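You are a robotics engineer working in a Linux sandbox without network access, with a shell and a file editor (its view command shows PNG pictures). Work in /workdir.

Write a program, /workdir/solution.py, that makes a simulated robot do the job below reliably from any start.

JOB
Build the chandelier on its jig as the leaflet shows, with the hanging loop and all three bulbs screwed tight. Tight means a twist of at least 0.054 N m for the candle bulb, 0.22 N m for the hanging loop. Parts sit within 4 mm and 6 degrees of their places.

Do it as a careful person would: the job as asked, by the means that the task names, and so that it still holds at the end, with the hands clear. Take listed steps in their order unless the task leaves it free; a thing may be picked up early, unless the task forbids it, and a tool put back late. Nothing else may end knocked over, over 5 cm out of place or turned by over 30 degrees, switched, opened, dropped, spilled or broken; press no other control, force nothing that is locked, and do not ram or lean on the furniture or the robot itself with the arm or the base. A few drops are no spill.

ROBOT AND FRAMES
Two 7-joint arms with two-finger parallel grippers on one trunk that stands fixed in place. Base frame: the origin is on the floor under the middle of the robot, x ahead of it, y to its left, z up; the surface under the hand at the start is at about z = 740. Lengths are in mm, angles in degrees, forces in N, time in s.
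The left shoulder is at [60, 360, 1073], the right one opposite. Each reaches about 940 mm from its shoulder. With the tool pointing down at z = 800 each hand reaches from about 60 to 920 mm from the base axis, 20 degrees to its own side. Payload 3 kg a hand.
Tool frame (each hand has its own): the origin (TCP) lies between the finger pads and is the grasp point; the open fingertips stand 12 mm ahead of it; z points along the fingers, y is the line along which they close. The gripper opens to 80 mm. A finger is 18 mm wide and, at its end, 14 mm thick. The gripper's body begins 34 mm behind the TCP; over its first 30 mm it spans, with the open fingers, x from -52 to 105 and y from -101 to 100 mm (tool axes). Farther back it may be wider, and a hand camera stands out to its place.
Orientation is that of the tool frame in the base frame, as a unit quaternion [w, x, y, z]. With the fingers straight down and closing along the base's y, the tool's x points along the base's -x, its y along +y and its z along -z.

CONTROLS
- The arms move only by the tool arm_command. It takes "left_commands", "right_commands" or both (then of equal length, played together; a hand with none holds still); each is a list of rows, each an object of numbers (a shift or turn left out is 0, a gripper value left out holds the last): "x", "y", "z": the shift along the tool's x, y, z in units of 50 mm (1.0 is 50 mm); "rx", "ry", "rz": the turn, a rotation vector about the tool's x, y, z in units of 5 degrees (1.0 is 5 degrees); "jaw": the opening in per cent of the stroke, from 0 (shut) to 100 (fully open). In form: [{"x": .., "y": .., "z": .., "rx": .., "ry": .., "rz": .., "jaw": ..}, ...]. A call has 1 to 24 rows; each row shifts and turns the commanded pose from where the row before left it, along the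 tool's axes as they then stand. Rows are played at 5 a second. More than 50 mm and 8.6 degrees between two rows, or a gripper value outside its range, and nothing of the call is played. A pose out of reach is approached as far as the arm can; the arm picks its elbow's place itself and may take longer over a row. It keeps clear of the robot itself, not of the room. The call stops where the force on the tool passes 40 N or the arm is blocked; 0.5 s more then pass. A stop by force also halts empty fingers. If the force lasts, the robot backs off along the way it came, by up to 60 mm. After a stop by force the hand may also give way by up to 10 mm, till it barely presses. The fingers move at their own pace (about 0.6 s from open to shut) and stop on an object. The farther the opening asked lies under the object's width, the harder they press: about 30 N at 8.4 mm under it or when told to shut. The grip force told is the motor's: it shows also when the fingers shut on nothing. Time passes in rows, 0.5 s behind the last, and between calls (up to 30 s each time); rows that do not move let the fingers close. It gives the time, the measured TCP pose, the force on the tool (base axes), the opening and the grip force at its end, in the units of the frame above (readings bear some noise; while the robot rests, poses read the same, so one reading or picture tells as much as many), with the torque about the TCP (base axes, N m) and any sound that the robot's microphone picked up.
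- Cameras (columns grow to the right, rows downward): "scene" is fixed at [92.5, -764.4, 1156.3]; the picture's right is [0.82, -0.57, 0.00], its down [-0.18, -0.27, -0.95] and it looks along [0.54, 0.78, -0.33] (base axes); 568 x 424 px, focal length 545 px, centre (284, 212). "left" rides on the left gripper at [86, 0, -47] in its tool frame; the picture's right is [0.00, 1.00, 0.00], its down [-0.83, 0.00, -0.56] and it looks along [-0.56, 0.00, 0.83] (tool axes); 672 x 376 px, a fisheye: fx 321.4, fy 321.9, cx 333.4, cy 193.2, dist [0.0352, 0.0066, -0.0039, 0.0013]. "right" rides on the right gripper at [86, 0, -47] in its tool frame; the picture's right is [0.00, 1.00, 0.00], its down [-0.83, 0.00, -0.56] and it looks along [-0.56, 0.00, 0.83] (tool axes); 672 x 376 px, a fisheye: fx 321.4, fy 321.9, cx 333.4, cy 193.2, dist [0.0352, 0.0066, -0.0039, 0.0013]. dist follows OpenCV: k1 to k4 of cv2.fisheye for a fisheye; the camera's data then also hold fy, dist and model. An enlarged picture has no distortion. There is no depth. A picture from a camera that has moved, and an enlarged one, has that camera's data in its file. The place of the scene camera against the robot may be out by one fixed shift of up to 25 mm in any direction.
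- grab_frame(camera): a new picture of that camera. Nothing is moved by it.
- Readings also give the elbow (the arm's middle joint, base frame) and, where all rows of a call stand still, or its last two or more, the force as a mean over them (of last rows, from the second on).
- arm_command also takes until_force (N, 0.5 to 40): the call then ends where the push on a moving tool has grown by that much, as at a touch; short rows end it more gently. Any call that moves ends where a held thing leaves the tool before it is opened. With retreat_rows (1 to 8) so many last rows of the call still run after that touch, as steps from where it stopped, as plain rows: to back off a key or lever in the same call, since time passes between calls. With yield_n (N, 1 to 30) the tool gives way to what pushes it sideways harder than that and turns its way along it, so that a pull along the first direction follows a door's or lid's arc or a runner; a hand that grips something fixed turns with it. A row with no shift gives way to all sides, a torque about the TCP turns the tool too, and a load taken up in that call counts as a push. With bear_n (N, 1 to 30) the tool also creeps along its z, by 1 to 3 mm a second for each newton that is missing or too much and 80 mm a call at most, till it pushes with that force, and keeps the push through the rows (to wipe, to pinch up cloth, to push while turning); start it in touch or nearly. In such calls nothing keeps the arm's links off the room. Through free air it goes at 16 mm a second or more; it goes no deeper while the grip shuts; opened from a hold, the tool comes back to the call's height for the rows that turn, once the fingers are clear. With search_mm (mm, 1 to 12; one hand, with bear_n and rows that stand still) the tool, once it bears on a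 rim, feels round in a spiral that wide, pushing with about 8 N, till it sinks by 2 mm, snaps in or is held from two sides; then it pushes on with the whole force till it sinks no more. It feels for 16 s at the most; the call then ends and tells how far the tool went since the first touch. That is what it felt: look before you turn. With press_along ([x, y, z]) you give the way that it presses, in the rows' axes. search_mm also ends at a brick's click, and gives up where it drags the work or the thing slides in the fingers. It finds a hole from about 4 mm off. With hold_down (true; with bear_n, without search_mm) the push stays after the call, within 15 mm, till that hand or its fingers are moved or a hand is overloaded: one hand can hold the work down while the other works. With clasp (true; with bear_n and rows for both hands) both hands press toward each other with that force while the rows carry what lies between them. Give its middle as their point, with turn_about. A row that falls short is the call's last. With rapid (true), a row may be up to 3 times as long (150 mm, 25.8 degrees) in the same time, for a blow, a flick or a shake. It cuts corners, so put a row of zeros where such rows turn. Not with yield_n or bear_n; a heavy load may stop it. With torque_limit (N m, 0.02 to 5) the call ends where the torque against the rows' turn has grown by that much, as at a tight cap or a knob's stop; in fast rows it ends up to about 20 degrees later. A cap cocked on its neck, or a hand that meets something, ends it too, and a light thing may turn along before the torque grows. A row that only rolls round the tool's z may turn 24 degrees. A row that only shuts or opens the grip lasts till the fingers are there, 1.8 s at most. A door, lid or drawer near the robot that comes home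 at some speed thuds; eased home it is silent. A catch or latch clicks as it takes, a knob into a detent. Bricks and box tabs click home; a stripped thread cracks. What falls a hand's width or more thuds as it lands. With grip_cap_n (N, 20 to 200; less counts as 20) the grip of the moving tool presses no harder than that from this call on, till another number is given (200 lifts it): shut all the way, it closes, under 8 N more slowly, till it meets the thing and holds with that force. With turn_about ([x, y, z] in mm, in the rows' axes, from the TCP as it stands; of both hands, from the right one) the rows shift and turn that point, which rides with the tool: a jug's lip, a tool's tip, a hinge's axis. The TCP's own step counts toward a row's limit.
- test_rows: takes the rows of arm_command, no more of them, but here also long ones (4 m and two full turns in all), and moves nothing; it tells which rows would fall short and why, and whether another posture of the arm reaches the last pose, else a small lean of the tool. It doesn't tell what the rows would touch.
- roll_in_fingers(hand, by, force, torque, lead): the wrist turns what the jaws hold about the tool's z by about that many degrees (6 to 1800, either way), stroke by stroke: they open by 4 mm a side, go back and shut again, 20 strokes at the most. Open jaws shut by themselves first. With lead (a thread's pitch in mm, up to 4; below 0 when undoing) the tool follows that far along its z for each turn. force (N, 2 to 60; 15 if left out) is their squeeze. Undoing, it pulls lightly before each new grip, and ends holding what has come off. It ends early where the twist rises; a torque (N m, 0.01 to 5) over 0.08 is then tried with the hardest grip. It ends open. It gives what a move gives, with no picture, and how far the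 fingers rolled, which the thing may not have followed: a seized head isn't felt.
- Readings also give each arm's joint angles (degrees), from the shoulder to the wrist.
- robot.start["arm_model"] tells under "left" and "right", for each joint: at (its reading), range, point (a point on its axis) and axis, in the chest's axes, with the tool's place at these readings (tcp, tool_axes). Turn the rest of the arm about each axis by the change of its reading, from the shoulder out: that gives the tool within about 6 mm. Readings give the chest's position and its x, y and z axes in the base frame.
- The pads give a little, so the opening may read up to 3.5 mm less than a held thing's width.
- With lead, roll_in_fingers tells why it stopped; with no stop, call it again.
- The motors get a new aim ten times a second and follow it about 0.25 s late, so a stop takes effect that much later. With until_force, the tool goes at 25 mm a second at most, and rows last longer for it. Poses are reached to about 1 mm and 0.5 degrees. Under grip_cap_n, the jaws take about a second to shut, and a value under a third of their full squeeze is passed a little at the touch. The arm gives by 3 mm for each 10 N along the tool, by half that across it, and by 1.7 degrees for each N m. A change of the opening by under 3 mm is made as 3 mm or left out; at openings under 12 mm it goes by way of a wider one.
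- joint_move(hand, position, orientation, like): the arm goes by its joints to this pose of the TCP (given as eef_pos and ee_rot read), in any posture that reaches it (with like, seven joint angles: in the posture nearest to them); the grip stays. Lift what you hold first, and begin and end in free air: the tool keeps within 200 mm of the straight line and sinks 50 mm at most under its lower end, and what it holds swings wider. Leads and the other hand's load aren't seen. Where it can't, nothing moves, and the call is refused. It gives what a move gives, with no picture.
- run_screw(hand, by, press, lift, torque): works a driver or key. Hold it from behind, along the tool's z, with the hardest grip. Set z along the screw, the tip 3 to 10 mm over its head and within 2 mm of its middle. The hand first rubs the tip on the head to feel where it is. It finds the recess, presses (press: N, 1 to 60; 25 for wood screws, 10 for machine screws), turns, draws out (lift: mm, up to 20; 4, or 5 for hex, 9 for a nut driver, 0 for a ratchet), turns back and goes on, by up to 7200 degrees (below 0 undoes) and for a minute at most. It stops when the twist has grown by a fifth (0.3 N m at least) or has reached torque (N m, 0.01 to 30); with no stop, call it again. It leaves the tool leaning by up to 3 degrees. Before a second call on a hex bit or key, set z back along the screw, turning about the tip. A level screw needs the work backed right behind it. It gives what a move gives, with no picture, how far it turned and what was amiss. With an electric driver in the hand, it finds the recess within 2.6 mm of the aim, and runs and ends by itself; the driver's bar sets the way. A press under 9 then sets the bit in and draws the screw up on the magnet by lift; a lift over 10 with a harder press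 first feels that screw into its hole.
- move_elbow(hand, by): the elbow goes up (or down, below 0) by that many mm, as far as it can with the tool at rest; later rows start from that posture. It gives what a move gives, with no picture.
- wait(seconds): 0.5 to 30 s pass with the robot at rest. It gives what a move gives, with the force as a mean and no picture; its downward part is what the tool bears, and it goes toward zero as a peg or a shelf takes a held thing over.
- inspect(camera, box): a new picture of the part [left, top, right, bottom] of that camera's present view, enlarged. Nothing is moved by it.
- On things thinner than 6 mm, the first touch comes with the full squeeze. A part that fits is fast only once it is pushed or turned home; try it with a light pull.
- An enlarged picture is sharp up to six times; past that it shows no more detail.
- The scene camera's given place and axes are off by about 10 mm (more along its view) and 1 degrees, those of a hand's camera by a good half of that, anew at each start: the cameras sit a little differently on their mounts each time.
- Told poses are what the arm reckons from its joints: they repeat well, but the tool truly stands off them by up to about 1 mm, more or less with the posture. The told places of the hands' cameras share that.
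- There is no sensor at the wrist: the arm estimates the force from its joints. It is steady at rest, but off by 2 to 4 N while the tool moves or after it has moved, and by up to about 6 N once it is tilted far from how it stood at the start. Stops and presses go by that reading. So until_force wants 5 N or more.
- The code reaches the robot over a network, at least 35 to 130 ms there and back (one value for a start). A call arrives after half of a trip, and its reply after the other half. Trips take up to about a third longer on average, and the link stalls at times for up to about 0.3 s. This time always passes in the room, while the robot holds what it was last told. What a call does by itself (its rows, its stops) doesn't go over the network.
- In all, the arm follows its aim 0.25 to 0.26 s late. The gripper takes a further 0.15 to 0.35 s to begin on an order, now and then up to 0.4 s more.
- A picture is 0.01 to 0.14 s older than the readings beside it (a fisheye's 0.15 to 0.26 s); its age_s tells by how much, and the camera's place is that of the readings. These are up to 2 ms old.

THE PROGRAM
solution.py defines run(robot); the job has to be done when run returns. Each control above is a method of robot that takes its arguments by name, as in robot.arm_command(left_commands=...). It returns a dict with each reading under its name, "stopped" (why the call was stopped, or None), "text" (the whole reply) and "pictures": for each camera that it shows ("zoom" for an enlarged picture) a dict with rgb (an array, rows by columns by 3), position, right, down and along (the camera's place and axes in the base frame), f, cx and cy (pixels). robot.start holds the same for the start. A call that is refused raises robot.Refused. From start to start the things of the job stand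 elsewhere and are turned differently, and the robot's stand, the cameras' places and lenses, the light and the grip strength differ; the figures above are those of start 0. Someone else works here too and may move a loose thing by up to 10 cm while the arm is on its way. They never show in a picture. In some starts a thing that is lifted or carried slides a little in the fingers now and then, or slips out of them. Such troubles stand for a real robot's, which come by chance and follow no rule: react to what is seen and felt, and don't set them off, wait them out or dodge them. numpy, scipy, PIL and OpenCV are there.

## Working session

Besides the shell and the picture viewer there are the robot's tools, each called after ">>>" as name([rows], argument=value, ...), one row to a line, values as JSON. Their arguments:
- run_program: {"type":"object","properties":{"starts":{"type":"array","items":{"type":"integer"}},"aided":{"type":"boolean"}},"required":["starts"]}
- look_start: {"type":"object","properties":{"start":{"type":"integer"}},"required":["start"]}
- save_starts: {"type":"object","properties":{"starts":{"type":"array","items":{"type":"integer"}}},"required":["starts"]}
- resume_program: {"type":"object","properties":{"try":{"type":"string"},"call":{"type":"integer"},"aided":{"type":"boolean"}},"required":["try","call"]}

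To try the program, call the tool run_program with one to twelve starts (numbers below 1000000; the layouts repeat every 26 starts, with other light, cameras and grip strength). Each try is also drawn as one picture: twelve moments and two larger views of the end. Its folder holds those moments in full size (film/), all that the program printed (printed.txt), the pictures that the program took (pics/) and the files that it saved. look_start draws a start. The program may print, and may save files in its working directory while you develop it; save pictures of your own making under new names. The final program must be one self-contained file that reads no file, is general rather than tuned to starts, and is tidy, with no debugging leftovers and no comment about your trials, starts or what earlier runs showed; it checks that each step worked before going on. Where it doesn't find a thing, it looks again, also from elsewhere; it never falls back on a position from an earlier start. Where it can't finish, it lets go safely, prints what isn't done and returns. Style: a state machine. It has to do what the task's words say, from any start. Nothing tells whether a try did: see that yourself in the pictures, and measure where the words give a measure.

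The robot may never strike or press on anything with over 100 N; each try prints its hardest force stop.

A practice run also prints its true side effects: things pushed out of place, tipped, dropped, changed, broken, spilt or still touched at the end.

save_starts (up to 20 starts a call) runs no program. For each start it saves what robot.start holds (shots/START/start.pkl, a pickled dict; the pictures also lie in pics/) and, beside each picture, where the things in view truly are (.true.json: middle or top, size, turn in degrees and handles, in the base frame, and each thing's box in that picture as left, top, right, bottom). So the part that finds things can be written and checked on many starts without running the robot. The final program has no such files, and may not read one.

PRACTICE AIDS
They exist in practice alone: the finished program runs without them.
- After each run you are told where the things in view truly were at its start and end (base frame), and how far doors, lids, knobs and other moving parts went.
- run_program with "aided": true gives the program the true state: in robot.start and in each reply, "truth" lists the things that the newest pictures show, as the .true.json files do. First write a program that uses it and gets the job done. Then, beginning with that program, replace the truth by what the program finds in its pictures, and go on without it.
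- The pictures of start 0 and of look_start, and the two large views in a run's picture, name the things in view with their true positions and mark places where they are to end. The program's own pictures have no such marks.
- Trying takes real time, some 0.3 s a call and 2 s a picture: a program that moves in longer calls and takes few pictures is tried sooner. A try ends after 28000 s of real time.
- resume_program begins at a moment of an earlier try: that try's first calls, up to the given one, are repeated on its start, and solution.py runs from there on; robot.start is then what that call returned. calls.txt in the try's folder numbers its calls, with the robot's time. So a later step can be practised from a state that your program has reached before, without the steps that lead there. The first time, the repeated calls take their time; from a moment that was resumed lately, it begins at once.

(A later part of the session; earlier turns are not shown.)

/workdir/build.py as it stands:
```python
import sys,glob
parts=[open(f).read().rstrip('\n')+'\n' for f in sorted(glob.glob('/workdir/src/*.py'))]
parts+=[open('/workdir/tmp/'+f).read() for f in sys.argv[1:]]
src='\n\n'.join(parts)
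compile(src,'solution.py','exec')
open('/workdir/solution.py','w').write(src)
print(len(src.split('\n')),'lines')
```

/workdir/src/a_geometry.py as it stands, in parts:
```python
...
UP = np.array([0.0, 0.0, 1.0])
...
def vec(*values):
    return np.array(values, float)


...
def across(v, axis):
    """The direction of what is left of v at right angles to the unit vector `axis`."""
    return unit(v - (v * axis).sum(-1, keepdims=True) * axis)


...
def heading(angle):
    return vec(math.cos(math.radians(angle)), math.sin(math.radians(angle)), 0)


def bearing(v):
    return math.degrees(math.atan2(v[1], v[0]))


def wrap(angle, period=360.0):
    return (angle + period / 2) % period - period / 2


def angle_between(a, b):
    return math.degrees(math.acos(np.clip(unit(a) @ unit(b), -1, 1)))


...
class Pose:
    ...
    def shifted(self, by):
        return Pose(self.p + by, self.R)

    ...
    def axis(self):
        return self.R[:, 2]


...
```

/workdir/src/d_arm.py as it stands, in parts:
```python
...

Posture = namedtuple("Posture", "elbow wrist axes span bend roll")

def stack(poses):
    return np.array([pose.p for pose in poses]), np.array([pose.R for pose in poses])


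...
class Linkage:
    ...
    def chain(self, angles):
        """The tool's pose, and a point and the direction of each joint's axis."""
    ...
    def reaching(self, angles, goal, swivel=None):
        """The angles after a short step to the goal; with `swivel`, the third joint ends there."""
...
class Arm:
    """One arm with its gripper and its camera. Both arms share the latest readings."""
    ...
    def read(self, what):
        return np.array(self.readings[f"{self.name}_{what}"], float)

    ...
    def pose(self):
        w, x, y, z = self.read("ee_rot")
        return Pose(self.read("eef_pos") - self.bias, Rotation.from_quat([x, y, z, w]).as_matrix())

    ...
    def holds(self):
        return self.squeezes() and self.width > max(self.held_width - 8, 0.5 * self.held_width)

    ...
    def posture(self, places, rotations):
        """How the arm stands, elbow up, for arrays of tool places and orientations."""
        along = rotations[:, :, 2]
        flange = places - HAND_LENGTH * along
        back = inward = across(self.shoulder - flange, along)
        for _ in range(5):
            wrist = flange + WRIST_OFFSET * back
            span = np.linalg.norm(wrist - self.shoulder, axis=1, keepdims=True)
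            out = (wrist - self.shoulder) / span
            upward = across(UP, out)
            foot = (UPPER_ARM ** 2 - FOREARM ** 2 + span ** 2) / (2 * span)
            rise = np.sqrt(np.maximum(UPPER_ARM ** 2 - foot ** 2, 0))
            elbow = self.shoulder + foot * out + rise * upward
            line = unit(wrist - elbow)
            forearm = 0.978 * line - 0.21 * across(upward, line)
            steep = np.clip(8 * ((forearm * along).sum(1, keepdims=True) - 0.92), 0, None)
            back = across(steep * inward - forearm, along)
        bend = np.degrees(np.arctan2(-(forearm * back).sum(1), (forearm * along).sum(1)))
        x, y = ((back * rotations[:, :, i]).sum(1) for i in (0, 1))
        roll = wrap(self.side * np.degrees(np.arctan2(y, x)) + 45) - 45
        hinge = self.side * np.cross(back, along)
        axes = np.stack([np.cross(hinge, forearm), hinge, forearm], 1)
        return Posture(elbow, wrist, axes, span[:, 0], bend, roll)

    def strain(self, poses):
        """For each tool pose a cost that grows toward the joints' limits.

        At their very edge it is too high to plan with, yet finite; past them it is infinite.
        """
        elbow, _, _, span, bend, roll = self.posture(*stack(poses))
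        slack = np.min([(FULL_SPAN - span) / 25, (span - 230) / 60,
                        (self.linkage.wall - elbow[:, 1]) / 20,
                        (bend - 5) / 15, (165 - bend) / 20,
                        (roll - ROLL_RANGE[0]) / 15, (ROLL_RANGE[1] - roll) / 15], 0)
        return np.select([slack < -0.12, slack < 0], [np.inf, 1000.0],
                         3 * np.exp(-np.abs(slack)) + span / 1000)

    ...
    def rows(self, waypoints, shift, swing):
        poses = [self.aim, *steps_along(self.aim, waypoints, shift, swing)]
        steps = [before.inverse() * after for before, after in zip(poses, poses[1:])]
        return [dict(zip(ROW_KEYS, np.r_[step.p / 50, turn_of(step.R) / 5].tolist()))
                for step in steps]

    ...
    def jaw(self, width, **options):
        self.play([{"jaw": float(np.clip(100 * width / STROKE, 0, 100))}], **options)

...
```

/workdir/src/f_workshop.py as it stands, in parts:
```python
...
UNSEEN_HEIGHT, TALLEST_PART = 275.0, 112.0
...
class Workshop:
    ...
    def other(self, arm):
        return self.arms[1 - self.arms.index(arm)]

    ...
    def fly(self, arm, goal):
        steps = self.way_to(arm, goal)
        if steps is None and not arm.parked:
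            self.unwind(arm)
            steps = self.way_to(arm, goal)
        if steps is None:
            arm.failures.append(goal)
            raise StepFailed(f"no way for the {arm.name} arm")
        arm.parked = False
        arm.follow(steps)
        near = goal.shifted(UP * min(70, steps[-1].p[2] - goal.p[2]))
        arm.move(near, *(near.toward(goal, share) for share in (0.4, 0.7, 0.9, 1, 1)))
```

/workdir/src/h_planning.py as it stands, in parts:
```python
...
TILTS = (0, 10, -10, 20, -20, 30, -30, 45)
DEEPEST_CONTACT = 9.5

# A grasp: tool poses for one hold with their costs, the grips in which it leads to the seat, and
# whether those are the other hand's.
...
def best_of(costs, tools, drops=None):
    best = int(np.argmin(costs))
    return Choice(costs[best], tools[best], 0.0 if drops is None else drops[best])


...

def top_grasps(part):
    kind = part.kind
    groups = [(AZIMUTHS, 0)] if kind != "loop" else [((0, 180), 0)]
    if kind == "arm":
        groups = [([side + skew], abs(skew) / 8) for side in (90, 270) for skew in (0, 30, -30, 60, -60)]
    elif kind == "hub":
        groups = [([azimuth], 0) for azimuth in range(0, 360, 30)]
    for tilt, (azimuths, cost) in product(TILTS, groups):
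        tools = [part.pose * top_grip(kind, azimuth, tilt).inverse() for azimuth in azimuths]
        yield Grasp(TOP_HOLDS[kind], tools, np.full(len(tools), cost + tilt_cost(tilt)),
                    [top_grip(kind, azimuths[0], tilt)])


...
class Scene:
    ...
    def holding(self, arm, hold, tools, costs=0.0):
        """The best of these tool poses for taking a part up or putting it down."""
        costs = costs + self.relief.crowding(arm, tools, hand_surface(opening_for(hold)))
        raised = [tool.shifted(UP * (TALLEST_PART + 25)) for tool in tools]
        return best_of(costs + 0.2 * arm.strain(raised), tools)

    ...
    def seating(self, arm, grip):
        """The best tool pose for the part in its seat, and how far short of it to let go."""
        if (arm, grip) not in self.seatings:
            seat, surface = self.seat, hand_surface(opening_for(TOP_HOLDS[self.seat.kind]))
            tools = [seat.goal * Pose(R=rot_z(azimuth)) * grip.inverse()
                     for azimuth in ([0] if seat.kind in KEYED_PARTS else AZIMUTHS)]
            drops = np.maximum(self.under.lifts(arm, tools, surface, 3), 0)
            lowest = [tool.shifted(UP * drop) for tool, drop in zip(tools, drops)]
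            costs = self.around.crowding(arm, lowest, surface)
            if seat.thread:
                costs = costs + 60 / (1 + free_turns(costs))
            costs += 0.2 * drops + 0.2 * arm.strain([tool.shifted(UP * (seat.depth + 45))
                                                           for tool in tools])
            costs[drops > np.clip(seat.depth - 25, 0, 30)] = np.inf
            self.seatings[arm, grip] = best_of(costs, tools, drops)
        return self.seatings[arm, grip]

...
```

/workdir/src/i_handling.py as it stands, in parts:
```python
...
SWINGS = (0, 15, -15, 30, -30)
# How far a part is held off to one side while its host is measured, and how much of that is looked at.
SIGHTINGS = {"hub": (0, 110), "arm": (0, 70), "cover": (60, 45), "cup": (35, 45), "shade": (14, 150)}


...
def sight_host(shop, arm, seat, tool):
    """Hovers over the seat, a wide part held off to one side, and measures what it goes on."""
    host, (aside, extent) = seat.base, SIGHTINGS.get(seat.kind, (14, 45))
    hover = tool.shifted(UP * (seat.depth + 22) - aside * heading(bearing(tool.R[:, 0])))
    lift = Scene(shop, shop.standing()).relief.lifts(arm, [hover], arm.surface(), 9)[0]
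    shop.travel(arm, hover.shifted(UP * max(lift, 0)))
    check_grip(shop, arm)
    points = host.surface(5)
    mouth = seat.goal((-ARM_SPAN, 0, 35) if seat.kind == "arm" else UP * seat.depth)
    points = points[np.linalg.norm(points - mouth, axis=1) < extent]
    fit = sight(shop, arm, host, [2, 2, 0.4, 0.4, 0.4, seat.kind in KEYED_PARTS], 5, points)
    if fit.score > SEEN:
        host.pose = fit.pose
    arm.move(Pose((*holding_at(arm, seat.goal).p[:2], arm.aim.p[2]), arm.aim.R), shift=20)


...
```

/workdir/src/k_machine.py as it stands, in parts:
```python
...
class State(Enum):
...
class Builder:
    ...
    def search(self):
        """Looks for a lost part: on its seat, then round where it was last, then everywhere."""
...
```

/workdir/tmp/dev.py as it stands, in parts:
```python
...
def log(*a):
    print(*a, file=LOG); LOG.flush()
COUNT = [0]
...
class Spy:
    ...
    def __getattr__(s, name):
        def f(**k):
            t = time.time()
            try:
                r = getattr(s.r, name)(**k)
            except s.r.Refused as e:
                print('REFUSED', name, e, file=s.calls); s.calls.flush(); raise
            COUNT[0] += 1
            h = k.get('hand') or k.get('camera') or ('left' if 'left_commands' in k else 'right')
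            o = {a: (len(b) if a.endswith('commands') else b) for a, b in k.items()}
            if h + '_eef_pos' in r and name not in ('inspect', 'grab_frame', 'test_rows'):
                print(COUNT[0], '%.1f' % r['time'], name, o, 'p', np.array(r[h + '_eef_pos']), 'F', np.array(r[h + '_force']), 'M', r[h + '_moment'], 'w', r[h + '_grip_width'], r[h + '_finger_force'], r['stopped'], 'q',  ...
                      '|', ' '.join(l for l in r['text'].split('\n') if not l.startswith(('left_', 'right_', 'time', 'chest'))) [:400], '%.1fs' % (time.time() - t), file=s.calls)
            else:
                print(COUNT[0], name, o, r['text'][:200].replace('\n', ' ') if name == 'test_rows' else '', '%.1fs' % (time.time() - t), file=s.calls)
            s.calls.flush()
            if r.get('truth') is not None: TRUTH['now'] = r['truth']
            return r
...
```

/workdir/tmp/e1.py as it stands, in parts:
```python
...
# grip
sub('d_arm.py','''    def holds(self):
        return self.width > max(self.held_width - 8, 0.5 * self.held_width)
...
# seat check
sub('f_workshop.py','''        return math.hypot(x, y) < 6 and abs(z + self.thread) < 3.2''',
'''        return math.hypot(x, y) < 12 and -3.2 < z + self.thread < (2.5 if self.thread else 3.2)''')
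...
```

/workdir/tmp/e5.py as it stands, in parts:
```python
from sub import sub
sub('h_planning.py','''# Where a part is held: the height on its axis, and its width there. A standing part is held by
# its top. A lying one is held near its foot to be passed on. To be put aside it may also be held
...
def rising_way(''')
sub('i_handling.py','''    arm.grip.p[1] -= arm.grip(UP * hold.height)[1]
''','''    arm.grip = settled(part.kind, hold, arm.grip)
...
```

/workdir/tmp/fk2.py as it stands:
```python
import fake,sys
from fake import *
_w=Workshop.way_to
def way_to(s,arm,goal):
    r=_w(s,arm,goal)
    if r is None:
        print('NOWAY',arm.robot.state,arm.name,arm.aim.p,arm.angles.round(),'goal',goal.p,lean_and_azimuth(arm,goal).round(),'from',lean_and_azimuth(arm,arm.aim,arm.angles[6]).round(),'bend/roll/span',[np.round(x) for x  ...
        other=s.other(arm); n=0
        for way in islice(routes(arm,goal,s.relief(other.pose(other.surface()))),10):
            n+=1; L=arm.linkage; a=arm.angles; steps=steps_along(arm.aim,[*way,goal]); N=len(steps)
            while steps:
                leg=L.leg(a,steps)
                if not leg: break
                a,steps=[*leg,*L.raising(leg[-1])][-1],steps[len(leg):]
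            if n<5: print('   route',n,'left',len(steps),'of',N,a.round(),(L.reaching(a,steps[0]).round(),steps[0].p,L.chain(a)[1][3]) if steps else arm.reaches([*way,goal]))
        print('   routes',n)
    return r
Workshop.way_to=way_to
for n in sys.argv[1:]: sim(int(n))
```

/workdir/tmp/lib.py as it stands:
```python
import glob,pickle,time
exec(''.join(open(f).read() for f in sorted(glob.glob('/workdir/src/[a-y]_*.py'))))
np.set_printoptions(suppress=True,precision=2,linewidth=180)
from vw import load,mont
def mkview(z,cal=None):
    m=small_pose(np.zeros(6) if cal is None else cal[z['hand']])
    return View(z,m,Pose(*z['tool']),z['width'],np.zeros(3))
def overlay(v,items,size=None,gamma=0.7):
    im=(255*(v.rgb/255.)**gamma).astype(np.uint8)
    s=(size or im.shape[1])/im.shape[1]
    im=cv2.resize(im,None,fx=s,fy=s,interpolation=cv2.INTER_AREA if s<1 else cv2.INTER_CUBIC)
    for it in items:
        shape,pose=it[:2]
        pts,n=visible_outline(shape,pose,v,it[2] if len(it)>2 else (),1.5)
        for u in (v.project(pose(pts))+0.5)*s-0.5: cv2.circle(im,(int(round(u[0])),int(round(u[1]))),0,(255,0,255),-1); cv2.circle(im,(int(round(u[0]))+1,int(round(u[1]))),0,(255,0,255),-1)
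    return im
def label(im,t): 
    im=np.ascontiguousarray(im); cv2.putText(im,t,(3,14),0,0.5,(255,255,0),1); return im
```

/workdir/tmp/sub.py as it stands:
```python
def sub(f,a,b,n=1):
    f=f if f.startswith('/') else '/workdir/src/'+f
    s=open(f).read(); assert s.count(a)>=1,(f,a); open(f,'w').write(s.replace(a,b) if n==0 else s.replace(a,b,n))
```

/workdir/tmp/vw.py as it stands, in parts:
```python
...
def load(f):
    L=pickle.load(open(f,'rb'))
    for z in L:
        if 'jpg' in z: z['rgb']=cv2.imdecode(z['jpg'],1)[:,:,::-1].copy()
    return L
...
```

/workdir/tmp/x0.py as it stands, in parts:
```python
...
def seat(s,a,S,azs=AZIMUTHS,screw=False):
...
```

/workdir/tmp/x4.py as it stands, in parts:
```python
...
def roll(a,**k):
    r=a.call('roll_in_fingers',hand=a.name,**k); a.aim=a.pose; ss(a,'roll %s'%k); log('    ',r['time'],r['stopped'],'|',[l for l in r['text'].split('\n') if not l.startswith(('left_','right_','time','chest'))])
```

```bash
cd /workdir/tmp && python3 - <<'EOF'
from sub import sub
sub('i_handling.py','''# How far a part is held off to one side while its host is measured, and how much of that is looked at.
SIGHTINGS = {"hub": (0, 110), "arm": (0, 70), "cover": (60, 45), "cup": (35, 45), "shade": (14, 150)}
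''','''HOST_EXTENTS = {"hub": 110, "arm": 70, "shade": 150}
''')
sub('i_handling.py','''    """Hovers over the seat, a wide part held off to one side, and measures what it goes on."""
    host, (aside, extent) = seat.base, SIGHTINGS.get(seat.kind, (14, 45))
    hover = tool.shifted(UP * (seat.depth + 22) - aside * heading(bearing(tool.R[:, 0])))
''','''    """Hovers over the seat, and measures what the held part goes on."""
    host, hover = seat.base, hovering(seat, tool)
''')
sub('i_handling.py','''axis=1) < extent]''','''axis=1) < HOST_EXTENTS.get(seat.kind, 45)]''')
sub('h_planning.py','''DEEPEST_CONTACT = 9.5
''','''DEEPEST_CONTACT = 9.5
SIGHTING_OFFSETS = {"hub": 0, "arm": 0, "cover": 60, "cup": 35}
''')
sub('h_planning.py','''def top_grasps(part):''','''def hovering(seat, tool):
    """The tool pose above its pose at the seat, off to one side for the camera to see the host."""
    aside = SIGHTING_OFFSETS.get(seat.kind, 14) * heading(bearing(tool.R[:, 0]))
    return tool.shifted(UP * (seat.depth + 22) - aside)


def top_grasps(part):''')
sub('h_planning.py','''            costs += 0.2 * drops + 0.2 * arm.strain([tool.shifted(UP * (seat.depth + 45))
                                                           for tool in tools])
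''','''            costs += 0.2 * drops + 0.1 * arm.strain([tool.shifted(UP * (seat.depth + 45))
                                                     for tool in tools])
            costs += 0.1 * arm.strain([hovering(seat, tool).shifted(UP * 20) for tool in tools])
''')
sub('h_planning.py','''        raised = [tool.shifted(UP * (TALLEST_PART + 25)) for tool in tools]
        return best_of(costs + 0.2 * arm.strain(raised), tools)''','''        for rise in (70, TALLEST_PART + 25):
            costs += 0.15 * arm.strain([tool.shifted(UP * rise) for tool in tools])
        return best_of(costs, tools)''')
sub('f_workshop.py','''        if steps is None and not arm.parked:
''','''        if steps is None and not arm.parked and np.isfinite(arm.strain([goal])[0]):
''')
EOF
(python3 fk2.py 16 10 > o1.txt 2>&1 &  python3 fk2.py 21 24 > o2.txt 2>&1; wait); cat o1.txt o2.txt | cut -c1-400
```

```text
The chandelier is built.
16 jig [660. -50.] 47s t 1470 {'test': 115, 'short': 0, 'cmd': 705, 'joint': 146, 'wait': 24} elbow -115 fetch:cup/l/579 q6 -8 fetch:hub/r/243 q3 45 fetch:cup/l/518 link -5 insert:sleeve/r/623 hop 5 fetch:hub/r/172
     calr7 ov5 call7 ov5 (shadeR10:14) (hubR0:11) (cupR10:20) (bulbR0:20) (sleeveL0:18) (shadeR45:23) (loopR0:20) (bulbR19:35)
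The chandelier is built.
10 jig [710. 100.] 38s t 1357 {'test': 102, 'short': 0, 'cmd': 668, 'joint': 142, 'wait': 24} elbow -242 fetch:cup/l/476 q6 -6 fetch:hub/l/174 q3 43 screw:loop/l/467 link -6 insert:sleeve/l/553 hop 5 fetch:hub/l/221
     calr7 ov5 call7 ov5 (cupL0:18) (hubL0:15) (shadeL45:26) (bulbL30:40) (loopL19:79) (shadeR0:12)
NOWAY fetch:sleeve left [ 400.   319.9 1080. ] [  7. -38.  -0. 153.  -0.  65.   7.] goal [343.9 -19.5 823.1] [ -10.  -28.    0. -200.] from [  0.   0.   0. 180.] bend/roll/span [array([336.]), array([20.]), array([-214.])] [inf]
   routes 0
The chandelier is built.
21 jig [ 459. -150.] 29s t 1267 {'test': 100, 'short': 0, 'cmd': 613, 'joint': 141, 'wait': 25} elbow -22 fetch:arm/l/134 q6 -12 insert:bulb/l/650 q3 37 fetch:bulb/l/616 link -23 insert:sleeve/l/475 hop 5 fetch:shade/l/800
     calr7 ov5 call7 ov5 (loopR12:10) [recover 514 FETCH sleeve: no way for the left arm] (shadeR0:11)
The chandelier is built.
24 jig [611. -99.] 28s t 1258 {'test': 104, 'short': 0, 'cmd': 602, 'joint': 141, 'wait': 24} elbow -55 fetch:cup/l/462 q6 -17 hand_over:loop/l/360 q3 32 screw:loop/r/411 link -18 fetch:arm/l/164 hop 4 hand_over:bulb/r/578
     calr7 ov5 call7 ov5 (cupR10:11) (shadeL20:13)
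```

```bash
cd /workdir/tmp && python3 - <<'EOF'
from sub import sub
sub('d_arm.py','"elbow wrist axes span bend roll")','"elbow wrist axes span bend roll doubt")')
sub('d_arm.py','''            back = across(steep * inward - forearm, along)
''','''            before, back = back, across(steep * inward - forearm, along)
''')
sub('d_arm.py','''        return Posture(elbow, wrist, axes, span[:, 0], bend, roll)''','''        doubt = np.degrees(np.linalg.norm(back - before, axis=1))
        return Posture(elbow, wrist, axes, span[:, 0], bend, roll, doubt)''')
sub('d_arm.py','''elbow, _, _, span, bend, roll = self''','''elbow, _, _, span, bend, roll, doubt = self''')
EOF
cat > ik4.py <<'EOF'
from lib import *
S=pickle.load(open('../shots/0/start.pkl','rb'))
class Fake: start=S
shop=Workshop(Fake); arm=shop.arms[0]; L=arm.linkage
rng=np.random.default_rng(0); rows=[]
while len(rows)<4000:
    q=vec(rng.uniform(-20,70),rng.uniform(-40,60),0,rng.uniform(45,168),rng.uniform(-130,130),rng.uniform(0,60),rng.uniform(-180,100))
    T=L.chain(q)[0]
    if T.axis[2]>-0.55 or not 740<T.p[2]<1150 or T.p[0]<220: continue
    P=arm.posture(*stack([T]))
    r=L.reaching(q,T,4.0)
    rows.append((q[4],q[5],P.bend[0],abs(wrap(P.roll[0]-q[6])),P.doubt[0],abs(r-q).max()/4,angle_between(T.axis,-UP)))
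R=np.array(rows)
print('by bend'); 
for lo,hi in ((-40,5),(5,10),(10,15),(15,20),(20,25),(25,30),(30,60)):
    s=R[(R[:,2]>=lo)&(R[:,2]<hi)]; print(lo,hi,len(s),'err',np.percentile(s[:,3],[50,90,100]),'doubt',np.percentile(s[:,4],[50,90,100]),'sens',np.percentile(s[:,5],[50,90,100]))
print('by doubt')
for lo,hi in ((0,.3),(.3,1),(1,2),(2,4),(4,8),(8,200)):
    s=R[(R[:,4]>=lo)&(R[:,4]<hi)&(R[:,2]>5)]; print(lo,hi,len(s),'err',np.percentile(s[:,3],[50,90,100]),'bend',np.percentile(s[:,2],[0,50,100]),'sens',np.percentile(s[:,5],[50,90,100]))
print('by q5 for bend<25')
for lo,hi in ((0,20),(20,40),(40,60),(60,90),(90,130)):
    s=R[(abs(R[:,0])>=lo)&(abs(R[:,0])<hi)&(R[:,1]<25)]; print(lo,hi,len(s),'err',np.percentile(s[:,3],[50,90,100]),'sens',np.percentile(s[:,5],[50,90,100]))
EOF
python3 ik4.py
```

```text
by bend
-40 5 445 err [31.5  48.39 76.08] doubt [ 0.04 11.15 68.41] sens [1.04 2.56 6.74]
5 10 270 err [18.29 29.28 34.63] doubt [ 0.04 22.5  72.1 ] sens [1.03 2.05 3.23]
10 15 263 err [14.21 21.68 26.82] doubt [ 0.13 34.02 89.89] sens [1.02 1.51 2.5 ]
15 20 329 err [ 8.62 15.72 69.83] doubt [  1.39  76.94 114.58] sens [1.01 1.43 2.07]
20 25 448 err [ 2.44 34.37 43.44] doubt [  4.01  97.87 111.02] sens [1.   1.15 1.89]
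25 30 382 err [ 0.34  1.06 33.47] doubt [ 1.24  3.27 95.57] sens [1.   1.14 1.6 ]
30 60 1863 err [0.02 0.18 0.98] doubt [0.13 0.77 2.98] sens [1.   1.08 1.4 ]
by doubt
0 0.3 2009 err [ 0.02 11.23 32.34] bend [ 5.03 40.43 59.99] sens [1.01 1.28 3.23]
0.3 1 567 err [ 0.13  7.57 32.84] bend [ 6.1  35.58 58.92] sens [1.   1.06 1.67]
1 2 294 err [ 0.42 14.53 34.63] bend [ 5.17 28.73 39.59] sens [1.   1.05 1.51]
2 4 176 err [ 0.89 14.13 33.23] bend [ 5.18 25.33 33.82] sens [1.   1.05 1.84]
4 8 97 err [ 2.76 27.4  33.44] bend [ 5.   21.79 28.65] sens [1.   1.03 1.27]
8 200 412 err [16.61 35.06 69.83] bend [ 5.04 19.71 27.46] sens [1.   1.07 1.85]
by q5 for bend<25
0 20 300 err [ 2.96  8.58 12.92] sens [1.21 2.86 6.74]
20 40 283 err [11.67 19.21 25.86] sens [1.16 2.04 4.38]
40 60 322 err [18.73 30.93 41.25] sens [1.03 1.61 5.92]
60 90 435 err [24.54 45.31 71.49] sens [1.   1.08 2.02]
90 130 431 err [19.38 40.1  76.08] sens [1.   1.06 1.85]
```

```bash
cd /workdir/tmp && python3 - <<'EOF'
from sub import sub
sub('d_arm.py','''            steep = np.clip(8 * ((forearm * along).sum(1, keepdims=True) - 0.92), 0, None)
            before, back = back, across(steep * inward - forearm, along)
''','''            before, back = back, across(0.25 * back - forearm, along)
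''')
sub('d_arm.py','back = inward = across','back = across')
EOF
python3 ik4.py
```

```text
by bend
-40 5 353 err [  0.06   0.49 138.22] doubt [0.09 0.68 6.51] sens [1.05 2.68 6.74]
5 10 365 err [0.03 0.16 1.77] doubt [0.03 0.25 1.34] sens [1.02 1.99 4.23]
10 15 367 err [0.02 0.05 0.53] doubt [0.01 0.09 0.55] sens [1.   1.5  2.87]
15 20 344 err [0.01 0.03 0.1 ] doubt [0.01 0.04 0.19] sens [1.01 1.41 2.07]
20 25 342 err [0.01 0.02 0.07] doubt [0.   0.02 0.14] sens [1.   1.2  1.89]
25 30 366 err [0.01 0.02 0.08] doubt [0.   0.02 0.13] sens [1.   1.14 1.6 ]
30 60 1863 err [0.01 0.01 0.04] doubt [0.   0.01 0.07] sens [1.   1.08 1.4 ]
by doubt
0 0.3 3614 err [0.01 0.03 0.25] bend [ 5.02 31.01 59.99] sens [1.   1.14 3.23]
0.3 1 32 err [0.31 0.59 1.77] bend [ 5.02  6.76 11.61] sens [1.24 2.77 4.23]
1 2 1 err [1.25 1.25 1.25] bend [6.57 6.57 6.57] sens [1.43 1.43 1.43]Traceback (most recent call last):
  File "/workdir/tmp/ik4.py", line 19, in <module>
    s=R[(R[:,4]>=lo)&(R[:,4]<hi)&(R[:,2]>5)]; print(lo,hi,len(s),'err',np.percentile(s[:,3],[50,90,100]),'bend',np.percentile(s[:,2],[0,50,100]),'sens',np.percentile(s[:,5],[50,90,100]))
                                                                       ~~~~~~~~~~~~~^^^^^^^^^^^^^^^^^^^^
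    return _quantile_unchecked(
        a, q, axis, out, overwrite_input, method, keepdims, weights)
    return _ureduce(a,
                    func=_quantile_ureduce_func,
    ...<5 lines>...
                    overwrite_input=overwrite_input,
                    method=method)
    r = func(a, **kwargs)
    result = _quantile(arr,
                       quantiles=q,
    ...<2 lines>...
                       out=out,
                       weights=wgt)
    slices_having_nans = np.isnan(arr[-1, ...])
                                  ~~~^^^^^^^^^
IndexError: index -1 is out of bounds for axis 0 with size 0
```

```bash
cd /workdir/tmp && python3 - <<'EOF'
from sub import sub
sub('d_arm.py','"elbow wrist axes span bend roll doubt")','"elbow wrist axes span bend roll")')
sub('d_arm.py','before, back = back, across(0.25','back = across(0.25')
sub('d_arm.py','''        doubt = np.degrees(np.linalg.norm(back - before, axis=1))
        return Posture(elbow, wrist, axes, span[:, 0], bend, roll, doubt)''','''        return Posture(elbow, wrist, axes, span[:, 0], bend, roll)''')
sub('d_arm.py','''span, bend, roll, doubt = self''','''span, bend, roll = self''')
EOF
(python3 fk2.py 0 1 2 3 4 5 6 7 8 9 10 11 12 > o1.txt 2>&1 &  python3 fk2.py 13 14 15 16 17 18 19 20 21 22 23 24 25 > o2.txt 2>&1; wait); cat o1.txt o2.txt | grep -v "is built" | sed "s/'//g; s/calr7 ov5 call7 ov5//; s/{.*short/{short/; s/ [a-z_]*:[a-z]*\/[lr]\/[0-9]*//g" | cut -c1-250 | paste - - | cut -c1-260
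```

```text
0 jig [560.  50.] 27s t 1209 {short: 0, cmd: 587, joint: 119, wait: 24} elbow -212 q6 -9 q3 27 link -15 hop 4	      (loopR0:12) (shadeR0:10)
1 jig [ 510. -100.] 28s t 1240 {short: 0, cmd: 597, joint: 139, wait: 24} elbow -36 q6 -9 q3 33 link -22 hop 4	      (bulbL0:19) (bulbR15:24)
2 jig [560. -50.] 46s t 1283 {short: 0, cmd: 632, joint: 127, wait: 24} elbow -127 q6 -2 q3 41 link -29 hop 4	      (hubL0:13) (bulbL12:41) (shadeR0:12) (loopR19:26)
3 jig [660.  52.] 29s t 1266 {short: 0, cmd: 616, joint: 117, wait: 24} elbow -183 q6 -9 q3 48 link -5 hop 5	      (coverR0:23) (sleeveL10:11) (bulbL27:30) (shadeR20:11)
4 jig [609.  50.] 36s t 1296 {short: 0, cmd: 624, joint: 125, wait: 24} elbow -197 q6 -6 q3 50 link -16 hop 4	      (loopL0:19) (sleeveR0:8) (sleeveL10:13) (bulbR12:14)
5 jig [660.   0.] 33s t 1304 {short: 0, cmd: 622, joint: 129, wait: 24} elbow -162 q6 -12 q3 50 link -9 hop 5	      (coverR0:21) (shadeR0:6) (bulbR15:14)
6 jig [610.  -0.] 38s t 1219 {short: 2, cmd: 598, joint: 112, wait: 24} elbow -177 q6 -20 q3 42 link -25 hop 5	      (loopR19:29) (shadeR0:8) (bulbR15:18)
7 jig [ 510. -100.] 34s t 1264 {short: 0, cmd: 612, joint: 141, wait: 24} elbow -33 q6 -12 q3 38 link -11 hop 4	      (cupR20:15) (columnR10:12) (loopR12:24)
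8 jig [609. 100.] 47s t 1240 {short: 0, cmd: 619, joint: 112, wait: 24} elbow -239 q6 -8 q3 32 link -19 hop 4	      (cupL10:9) (cupL20:23) (bulbL0:27) (shadeR0:9) (bulbR0:15)
9 jig [609. 100.] 44s t 1409 {short: 0, cmd: 663, joint: 160, wait: 24} elbow -270 q6 -17 q3 32 link -6 hop 5	      (shadeR0:11) (cupR10:20) (loopL15:46) (bulbL12:26) (bulbR0:23) (shadeL30:13)
10 jig [710. 100.] 37s t 1363 {short: 0, cmd: 670, joint: 139, wait: 24} elbow -237 q6 -6 q3 43 link -6 hop 5	      (cupL0:18) (hubL0:15) (shadeL45:26) (bulbL30:39) (loopL19:79) (shadeR0:12)
11 jig [511. -98.] 29s t 1321 {short: 0, cmd: 626, joint: 149, wait: 24} elbow -39 q6 -6 q3 37 link -26 hop 5	      (cupR10:15) (sleeveR0:13) (shadeR0:14)
12 jig [510. -49.] 36s t 1298 {short: 0, cmd: 638, joint: 134, wait: 24} elbow -87 q6 -4 q3 28 link -20 hop 5	      (bulbR0:23) (sleeveR0:10) (loopL0:21) (shadeL30:11) (bulbL0:18)
13 jig [509.  -1.] 64s t 1271 {short: 0, cmd: 599, joint: 143, wait: 24} elbow -143 q6 -13 q3 44 link -24 hop 4	      (bulbL30:25) (bulbR40:22)
14 jig [560. -50.] 25s t 1232 {short: 0, cmd: 593, joint: 135, wait: 24} elbow -99 q6 -6 q3 41 link -22 hop 4	      (cupL20:13) (bulbR15:12)
15 jig [659. -49.] 37s t 1313 {short: 0, cmd: 633, joint: 135, wait: 24} elbow -137 q6 -13 q3 42 link -5 hop 5	      (cupL20:18) (bulbR0:20) (shadeR0:16) (sleeveR20:17) (bulbL15:22)
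16 jig [660. -50.] 46s t 1475 {short: 0, cmd: 707, joint: 149, wait: 24} elbow -115 q6 -8 q3 45 link -5 hop 5	      (shadeR10:14) (hubR0:11) (cupR10:20) (bulbR0:20) (sleeveL0:18) (shadeR45:23) (loopR0:20) (bulbR19:35)
17 jig [561.  -1.] 38s t 1209 {short: 0, cmd: 596, joint: 117, wait: 24} elbow -146 q6 -9 q3 34 link -25 hop 5	      (coverL10:22) (bulbR12:30) (bulbR0:11)
18 jig [611. -50.] 40s t 1277 {short: 0, cmd: 605, joint: 130, wait: 24} elbow -126 q6 -7 q3 43 link -21 hop 5	      (loopR0:11) (bulbL24:29) (shadeR0:12)
19 jig [560.  50.] 46s t 1296 {short: 0, cmd: 613, joint: 139, wait: 24} elbow -220 q6 -12 q3 25 link -25 hop 4	      (cupR10:14) (shadeR10:8) (bulbR15:23)
20 jig [561.   2.] 33s t 1315 {short: 0, cmd: 628, joint: 137, wait: 24} elbow -146 q6 -13 q3 36 link -18 hop 5	      (bulbR15:14) (sleeveR0:11) (shadeR0:10) (bulbL0:13)
21 jig [ 459. -150.] 30s t 1246 {short: 0, cmd: 606, joint: 135, wait: 24} elbow -22 q6 -14 q3 37 link -23 hop 5	      (loopR12:10) (shadeR0:11)
22 jig [561. 101.] 30s t 1297 {short: 0, cmd: 623, joint: 135, wait: 24} elbow -255 q6 -5 q3 51 link -17 hop 5	      (cupR0:9) (bulbR0:16) (shadeR10:13) (shadeR0:12)
23 jig [610.  -0.] 40s t 1338 {short: 0, cmd: 656, joint: 133, wait: 24} elbow -165 q6 -12 q3 42 link -22 hop 4	      (cupR0:13) (sleeveR20:15) (sleeveR20:15) (shadeL0:12) (loopR0:24) (shadeR0:7)
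24 jig [611. -99.] 28s t 1258 {short: 0, cmd: 602, joint: 141, wait: 24} elbow -55 q6 -17 q3 32 link -18 hop 4	      (cupR10:11) (shadeL20:13)
25 jig [560. -49.] 26s t 1234 {short: 0, cmd: 592, joint: 128, wait: 24} elbow -97 q6 -19 q3 41 link -28 hop 5	      (sleeveR0:11) (shadeR0:11)
```

```bash
cd /workdir/tmp && cat > slips.py <<'EOF'
import glob,re
for d in sorted(glob.glob('../runs/02[4-9]*')+glob.glob('../runs/0[3-9]*')):
    try: ev=[l for l in open(d+'/dev.txt') if l.startswith('##')]
    except: continue
    out=[]
    for i,l in enumerate(ev):
        if 'recover' in l and ('left the tool' in l or 'slipped' in l or 'not where' in l):
            w=l.split(); n=int(w[3]); z=''
            for c in open(d+'/calls_dev.txt'):
                if c.startswith('%d '%n):
                    m=re.search(r' p \[(.*?)\]',c); z=m[1].split()[2] if m else ''
            nf=sum('## fetch' in x for x in ev[:i])
            out.append('%s/%s#%d %s z%s'%(ev[i-1].split()[1],w[6],nf,'moved' if 'not where' in l else 'slip',z))
    if len(ev)>40 or out: print(d[8:],len(ev),out)
EOF
python3 slips.py
```

```text
024_start1 83 []
024_start2 38 ['insert/arm#5 moved z', 'insert/arm#6 moved z', 'insert/arm#7 moved z']
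024_start3 89 []
024_start4 103 []
024_start5 81 []
024_start7 129 ['fetch/cup#13 moved z']
034_start14 91 []
034_start17 80 []
034_start2 48 ['fetch/hub#4 moved z']
034_start3 89 []
038_start18 86 ['insert/collar#9 slip z880.7']
038_start19 81 []
038_start23 41 ['put_aside/loop#11 slip z895.']
038_start28 90 []
038_start42 121 ['put_aside/loop#15 slip z877.8', 'put_aside/bulb#27 moved z']
039_start52 78 []
039_start53 84 []
039_start56 93 []
039_start57 85 ['fetch/cup#10 moved z']
039_start58 81 []
039_start59 85 ['insert/shade#22 slip z996.8']
040_start60 91 ['fetch/cup#11 slip z790.1']
040_start61 87 []
040_start63 89 ['fetch/arm#5 slip z885.1', 'fetch/cover#7 moved z']
040_start64 93 ['fetch/cup#10 slip z790.3', 'insert/shade#24 slip z1001.9']
040_start65 80 ['put_aside/bulb#15 moved z']
041_start62 113 ['put_aside/hub#5 moved z']
041_start67 99 []
041_start72 84 []
041_start73 83 ['fetch/arm#2 slip z882.5', 'fetch/arm#5 moved z']
041_start74 87 []
041_start76 83 ['insert/cup#10 slip z891.1']
041_start77 78 []
042_start37 91 ['fetch/cup#11 moved z']
042_start73 149 ['hand_over/bulb#19 slip z893.2']
```

```bash
cd /workdir/tmp && cat > inject.py <<'EOF'
import random
CHANCE = eval(open('/workdir/tmp/chance.txt').read())
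_play = Arm.play
DOOM = {}
def play(self, rows, **options):
    part = self.load
    if part is not None and not options and len(rows) > 2 and self.holds() and STATE[0] in ('fetch', 'hand_over', 'insert', 'put_aside') and not (SHOP[0].other(self).load):
        if part not in DOOM:
            DOOM[part] = random.choice([1, 3, random.randint(4, 14), random.randint(4, 30), random.randint(10, 35)]) if random.random() < CHANCE.get(part.kind, CHANCE['*']) and COUNTS[part.kind] < 2 else 1e9
        if DOOM[part] < len(rows):
            k = int(DOOM[part]); DOOM[part] = 1e9; COUNTS[part.kind] += 1
            rows = [dict(r) for r in rows[:min(k + 2, 24)]]
            rows[max(0, min(k, 23) - 1)]['jaw'] = min(100.0, (self.width + 14) / 0.8)
            _play(self, rows); self.jaw(0)
            log('## INJECT', part.kind, 'call', COUNT[0], self.pose.p); print('DROP', COUNT[0], part.kind, self.pose.p.round())
            return 'the held thing left the tool'
        DOOM[part] -= len(rows)
    return _play(self, rows, **options)
Arm.play = play
STATE = ['']; SHOP = [None]; COUNTS = Counter()
def _wrap2(name):
    f = getattr(Builder, name)
    def g(self):
        STATE[0] = name; SHOP[0] = self.shop
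        return f(self)
    setattr(Builder, name, g)
for _s in State:
    if _s is not State.END: _wrap2(_s.name.lower())
EOF
echo "{'*':0.22,'cover':0.5,'collar':0.5,'column':0.5,'loop':0.4,'hub':0}" > chance.txt; sed -i "s/        print('REFUSED', name, e, file=s.calls)/        print(COUNT[0], 'REFUSED', name, e, file=s.calls)/" dev.py; cd .. && python3 build.py dev.py full.py inject.py
```

```text
2863 lines
```

>>> run_program(starts=[47,37,33,26], aided=true)

```text
start 47: the program ran to its end; ended at 2616 s after 1912 calls; force stops 0; side effects: lamp sleeve2 is still touched; picture: runs/043_start47/film.png
truly, at the start (base frame, mm): chandelier arm middle [517.0, 60.0, 803.0], turned -180.0 degrees; brass cup middle [335.0, 286.0, 747.0], turned 180.0 degrees; candle sleeve middle [345.0, -19.0, 765.0], turned 98.0 degrees; glass shade middle [566.0, -436.0, 795.0], turned 14.0 degrees; chandelier arm middle [517.0, 130.0, 803.0], turned -180.0 degrees; brass cup middle [537.0, -24.0, 747.0], turned 173.0 degrees; candle sleeve middle [288.0, -68.0, 765.0], turned 146.0 degrees; glass shade middle [290.0, -318.0, 795.0], turned 117.0 degrees; chandelier arm middle [517.0, 200.0, 803.0], turned -180.0 degrees; brass cup middle [266.0, 110.0, 747.0], turned 140.0 degrees; candle sleeve middle [469.0, -12.0, 765.0], turned 179.0 degrees; glass shade middle [393.0, -372.0, 795.0], turned -70.0 degrees; hub cover middle [320.0, -190.0, 755.0], turned -43.0 degrees; stem column middle [754.0, -217.0, 777.0], turned 146.0 degrees; brass collar middle [393.0, -462.0, 752.0], turned 144.0 degrees; candle bulb middle [599.0, -301.0, 757.0], turned -14.0 degrees
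truly, at the end (base frame, mm): chandelier arm middle [422.0, -82.0, 818.0], turned 119.0 degrees; brass cup middle [396.0, -257.0, 824.0], turned 56.0 degrees; candle sleeve middle [396.0, -257.0, 847.0], turned 118.0 degrees; glass shade middle [566.0, -436.0, 795.0], turned 14.0 degrees; chandelier arm middle [420.0, -216.0, 818.0], turned -121.0 degrees; brass cup middle [400.0, -42.0, 824.0], turned -166.0 degrees; candle sleeve middle [583.0, -152.0, 848.0], turned -45.0 degrees; glass shade middle [290.0, -318.0, 795.0], turned 117.0 degrees; chandelier arm middle [537.0, -151.0, 819.0], turned -1.0 degrees; brass cup middle [584.0, -152.0, 825.0], turned -110.0 degrees; candle sleeve middle [32.0, -80.0, 752.0], turned -31.0 degrees; glass shade middle [393.0, -372.0, 795.0], turned -70.0 degrees; hub cover middle [459.0, -149.0, 827.0], turned -74.0 degrees; stem column middle [459.0, -150.0, 879.0], turned 43.0 degrees; brass collar middle [459.0, -150.0, 929.0], turned 13.0 degrees; candle bulb middle [599.0, -301.0, 757.0], turned -14.0 degrees
R 284 FETCH arm the right arm did not get through: stopped in row 3 (right h
DROP 338 arm [470.  60. 973.]
R 338 INSERT arm the right arm did not get through: the held thing left the t
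DROP 466 arm [385.  29. 984.]
R 466 INSERT arm the right arm did not get through: the held thing left the t
DROP 663 collar [ 393. -463.  855.]
R 663 INSERT collar the right arm did not get through: the held thing left the t
DROP 1032 sleeve [ 422. -197. 1011.]
R 1032 INSERT sleeve the right arm did not get through: the held thing left the t
R 1179 FETCH sleeve the sleeve is not where it should be
R 1312 FETCH sleeve the sleeve is not where it should be
R 1445 FETCH sleeve the sleeve is not where it should be
R 1576 FETCH sleeve the sleeve is not where it should be
R 1707 FETCH sleeve the sleeve is not where it should be
R 1749 SEARCH sleeve it found no way there; nothing moved
R 1780 SEARCH sleeve it found no way there; nothing moved
Stopped: no hand can bring a sleeve to its place. Not done: sleeve, bulb, bulb, bulb, shade, shade, shade.

start 37: the program ran to its end; ended at 1688 s after 1078 calls; force stops 0; side effects: none; picture: runs/043_start37/film.png
truly, at the start (base frame, mm): chandelier arm middle [567.0, 110.0, 803.0], turned -180.0 degrees; brass cup middle [664.0, -37.0, 747.0], turned 20.0 degrees; candle sleeve middle [510.0, 28.0, 765.0], turned 47.0 degrees; glass shade middle [741.0, -523.0, 795.0], turned -136.0 degrees; chandelier arm middle [567.0, 180.0, 803.0], turned -180.0 degrees; brass cup middle [376.0, 108.0, 747.0], turned 34.0 degrees; candle sleeve middle [494.0, -217.0, 765.0], turned -19.0 degrees; glass shade middle [388.0, -470.0, 795.0], turned -43.0 degrees; chandelier arm middle [567.0, 250.0, 803.0], turned -180.0 degrees; brass cup middle [402.0, 332.0, 747.0], turned 89.0 degrees; candle sleeve middle [710.0, 41.0, 765.0], turned -109.0 degrees; glass shade middle [599.0, -257.0, 795.0], turned -36.0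 degrees; hub cover middle [363.0, -131.0, 755.0], turned -138.0 degrees; stem column middle [411.0, -336.0, 777.0], turned 166.0 degrees; brass collar middle [748.0, -381.0, 752.0], turned 111.0 degrees; candle bulb middle [625.0, -504.0, 756.0], turned -97.0 degrees
truly, at the end (base frame, mm): chandelier arm middle [473.0, -32.0, 818.0], turned 119.0 degrees; brass cup middle [601.0, -152.0, 753.0], turned 12.0 degrees; candle sleeve middle [510.0, 28.0, 765.0], turned 47.0 degrees; glass shade middle [741.0, -523.0, 795.0], turned -136.0 degrees; chandelier arm middle [470.0, -166.0, 819.0], turned -122.0 degrees; brass cup middle [634.0, -103.0, 824.0], turned 4.0 degrees; candle sleeve middle [640.0, -402.0, 765.0], turned -158.0 degrees; glass shade middle [739.0, -423.0, 795.0], turned -23.0 degrees; chandelier arm middle [587.0, -102.0, 818.0], turned -1.0 degrees; brass cup middle [451.0, 9.0, 824.0], turned 50.0 degrees; candle sleeve middle [710.0, 41.0, 765.0], turned -109.0 degrees; glass shade middle [387.0, -425.0, 795.0], turned -26.0 degrees; hub cover middle [511.0, -100.0, 827.0], turned -158.0 degrees; stem column middle [511.0, -100.0, 879.0], turned 71.0 degrees; brass collar middle [511.0, -100.0, 929.0], turned -173.0 degrees; candle bulb middle [625.0, -504.0, 756.0], turned -97.0 degrees
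DROP 294 arm [520. 180. 885.]
R 294 FETCH arm the left arm did not get through: the held thing left the to
R 364 FETCH cover the cover is not where it should be
DROP 442 column [ 416. -322.  945.]
R 442 INSERT column the left arm did not get through: the held thing left the to
R 489 HAND_OVER column the hands would touch each other
R 491 HAND_OVER column the hands would touch each other
R 493 HAND_OVER column the hands would touch each other
DROP 540 column [ 433. -386.  783.]
R 540 FETCH column the right arm did not get through: the held thing left the t
R 600 FETCH column the right arm did not get through: stopped in row 3 (right h
DROP 702 collar [ 597. -190.  931.]
R 702 INSERT collar the right arm did not get through: the held thing left the t
DROP 1050 cup [ 538. -167.  969.]
R 1050 INSERT cup the right arm did not get through: the held thing left the t
Stopped: no hand can bring a cup to its place. Not done: cup, sleeve, sleeve, sleeve, bulb, bulb, bulb, shade, shade, shade.

start 33: the program ran to its end; ended at 1445 s after 930 calls; force stops 0; side effects: none; picture: runs/043_start33/film.png
truly, at the start (base frame, mm): chandelier arm middle [567.0, 110.0, 803.0], turned -180.0 degrees; brass cup middle [412.0, 121.0, 747.0], turned -29.0 degrees; candle sleeve middle [343.0, -155.0, 765.0], turned -18.0 degrees; glass shade middle [512.0, -239.0, 795.0], turned -44.0 degrees; chandelier arm middle [567.0, 180.0, 803.0], turned -180.0 degrees; brass cup middle [633.0, -86.0, 747.0], turned -163.0 degrees; candle sleeve middle [634.0, -14.0, 765.0], turned -162.0 degrees; glass shade middle [710.0, -371.0, 795.0], turned 96.0 degrees; chandelier arm middle [567.0, 250.0, 803.0], turned -180.0 degrees; brass cup middle [406.0, 270.0,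 747.0], turned -19.0 degrees; candle sleeve middle [380.0, 47.0, 765.0], turned 23.0 degrees; glass shade middle [539.0, -563.0, 795.0], turned -38.0 degrees; hub cover middle [402.0, -289.0, 755.0], turned 31.0 degrees; stem column middle [401.0, -192.0, 777.0], turned 34.0 degrees; brass collar middle [662.0, -299.0, 752.0], turned -94.0 degrees; candle bulb middle [743.0, -473.0, 757.0], turned 21.0 degrees
truly, at the end (base frame, mm): chandelier arm middle [470.0, -166.0, 818.0], turned -121.0 degrees; brass cup middle [635.0, -104.0, 824.0], turned -40.0 degrees; candle sleeve middle [634.0, -105.0, 847.0], turned -138.0 degrees; glass shade middle [512.0, -239.0, 795.0], turned -44.0 degrees; chandelier arm middle [473.0, -32.0, 819.0], turned 118.0 degrees; brass cup middle [446.0, -206.0, 824.0], turned 178.0 degrees; candle sleeve middle [684.0, 15.0, 753.0], turned 120.0 degrees; glass shade middle [710.0, -371.0, 795.0], turned 96.0 degrees; chandelier arm middle [587.0, -103.0, 818.0], turned -2.0 degrees; brass cup middle [451.0, 8.0, 825.0], turned -99.0 degrees; candle sleeve middle [451.0, 9.0, 847.0], turned -27.0 degrees; glass shade middle [539.0, -563.0, 795.0], turned -38.0 degrees; hub cover middle [510.0, -101.0, 827.0], turned 60.0 degrees; stem column middle [511.0, -101.0, 879.0], turned 92.0 degrees; brass collar middle [511.0, -101.0, 929.0], turned -28.0 degrees; candle bulb middle [743.0, -473.0, 757.0], turned 21.0 degrees
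DROP 298 arm [447.   6. 911.]
R 298 INSERT arm the right arm did not get through: the held thing left the t
DROP 428 collar [ 663. -300.  791.]
R 428 FETCH collar the right arm did not get through: the held thing left the t
DROP 866 sleeve [634. -16. 882.]
R 866 INSERT sleeve the right arm did not get through: the held thing left the t
Stopped: no hand can bring a sleeve to its place. Not done: sleeve, bulb, bulb, bulb, shade, shade, shade.

start 26: the program ran to its end; ended at 1298 s after 802 calls; force stops 0; side effects: none; picture: runs/043_start26/film.png
truly, at the start (base frame, mm): chandelier arm middle [617.0, 260.0, 803.0], turned -180.0 degrees; brass cup middle [712.0, 140.0, 747.0], turned 63.0 degrees; candle sleeve middle [559.0, 208.0, 765.0], turned 174.0 degrees; glass shade middle [758.0, 26.0, 795.0], turned 4.0 degrees; chandelier arm middle [617.0, 330.0, 803.0], turned -180.0 degrees; brass cup middle [593.0, 505.0, 747.0], turned -75.0 degrees; candle sleeve middle [411.0, -19.0, 765.0], turned 6.0 degrees; glass shade middle [484.0, -97.0, 795.0], turned -119.0 degrees; chandelier arm middle [617.0, 400.0, 803.0], turned -180.0 degrees; brass cup middle [416.0, 482.0, 747.0], turned 149.0 degrees; candle sleeve middle [477.0, 330.0, 765.0], turned 36.0 degrees; glass shade middle [450.0, -208.0, 795.0], turned 84.0 degrees; hub cover middle [676.0, -363.0, 755.0], turned -179.0 degrees; stem column middle [374.0, -183.0, 777.0], turned -20.0 degrees; brass collar middle [614.0, -80.0, 752.0], turned 87.0 degrees; candle bulb middle [419.0, 97.0, 756.0], turned -26.0 degrees
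truly, at the end (base frame, mm): chandelier arm middle [520.0, -16.0, 818.0], turned -122.0 degrees; brass cup middle [540.0, -58.0, 747.0], turned 175.0 degrees; candle sleeve middle [559.0, 208.0, 765.0], turned 174.0 degrees; glass shade middle [758.0, 26.0, 795.0], turned 4.0 degrees; chandelier arm middle [523.0, 118.0, 819.0], turned 118.0 degrees; brass cup middle [684.0, 47.0, 824.0], turned -126.0 degrees; candle sleeve middle [401.0, -44.0, 753.0], turned -22.0 degrees; glass shade middle [774.0, -238.0, 795.0], turned -9.0 degrees; chandelier arm middle [637.0, 48.0, 818.0], turned -1.0 degrees; brass cup middle [495.0, -56.0, 824.0], turned 50.0 degrees; candle sleeve middle [477.0, 330.0, 765.0], turned 36.0 degrees; glass shade middle [450.0, -208.0, 795.0], turned 84.0 degrees; hub cover middle [560.0, 50.0, 827.0], turned 28.0 degrees; stem column middle [560.0, 50.0, 879.0], turned 178.0 degrees; brass collar middle [560.0, 49.0, 929.0], turned -56.0 degrees; candle bulb middle [419.0, 97.0, 756.0], turned -26.0 degrees
DROP 415 loop [492. 213. 790.]
R 415 FETCH loop the right arm did not get through: the held thing left the t
DROP 770 cup [494. 130. 963.]
R 770 INSERT cup the left arm did not get through: the held thing left the to
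Stopped: no hand can bring a cup to its place. Not done: cup, sleeve, sleeve, sleeve, bulb, bulb, bulb, shade, shade, shade.
```

```bash
cd /workdir/tmp; cat > slips2.py <<'EOF'
import glob,re,numpy as np
for d in sorted(glob.glob('../runs/03[8-9]*')+glob.glob('../runs/0[4-9]*')):
    if 'INJECT' in open(d+'/dev.txt').read() and d[8:11]!='043': continue
    C=[c for c in open(d+'/calls_dev.txt')]
    for i,c in enumerate(C):
        if 'the held thing left the tool' in c:
            h='left' if 'left_comm' in c else 'right'
            P=lambda c:np.array(re.search(r' p \[(.*?)\]',c)[1].split(),float)
            t=float(c.split()[1]); p=P(c); g=None
            for x in C[:i][::-1]:
                m=re.search(r' w ([\d.]+) ([\d.]+)',x)
                if m and h+'_comm' in x:
                    if float(m[2])<5: break
                    g=x
            if g and not ('043' in d and 'stopped in row' not in c): print(d[8:],c.split()[0],'dt %.1f'%(t-float(g.split()[1])),'from',P(g),'d',(p-P(g)).round(),re.search(r' w ([\d.]+)',g)[1])
EOF
python3 slips2.py
```

```text
038_start18 446 dt 2.7 from [ 532.6 -375.5  752.9] d [ -0.  -1. 128.] 34.4
038_start23 506 dt 8.4 from [457.2 174.1 752.9] d [  41. -320.  142.] 30.1
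039_start59 1356 dt 3.4 from [ 510.  -238.4  834. ] d [ -1.   0. 163.] 53.2
040_start60 690 dt 1.1 from [596.  546.4 754.6] d [-0.  0. 36.] 59.1
040_start63 314 dt 1.2 from [519.5 179.2 849.8] d [-0. -0. 35.] 17.5
040_start64 1588 dt 3.0 from [ 632.  -128.4  834.6] d [ -0.  -0. 167.] 53.5
041_start73 293 dt 1.3 from [469.7  60.3 847.7] d [-0. -1. 35.] 17.5
041_start76 634 dt 4.6 from [541.6 130.1 754.9] d [ 49. -60. 136.] 59.3
042_start73 1179 dt 4.5 from [ 586.3 -327.8  758.2] d [-22.  -6. 135.] 9.5
043_start37 600 dt 1.2 from [ 434.3 -505.6  753.1] d [-0. -0. 35.] 20.7
043_start47 284 dt 1.2 from [469.9  61.2 848.3] d [ 0. -1. 36.] 17.4
```

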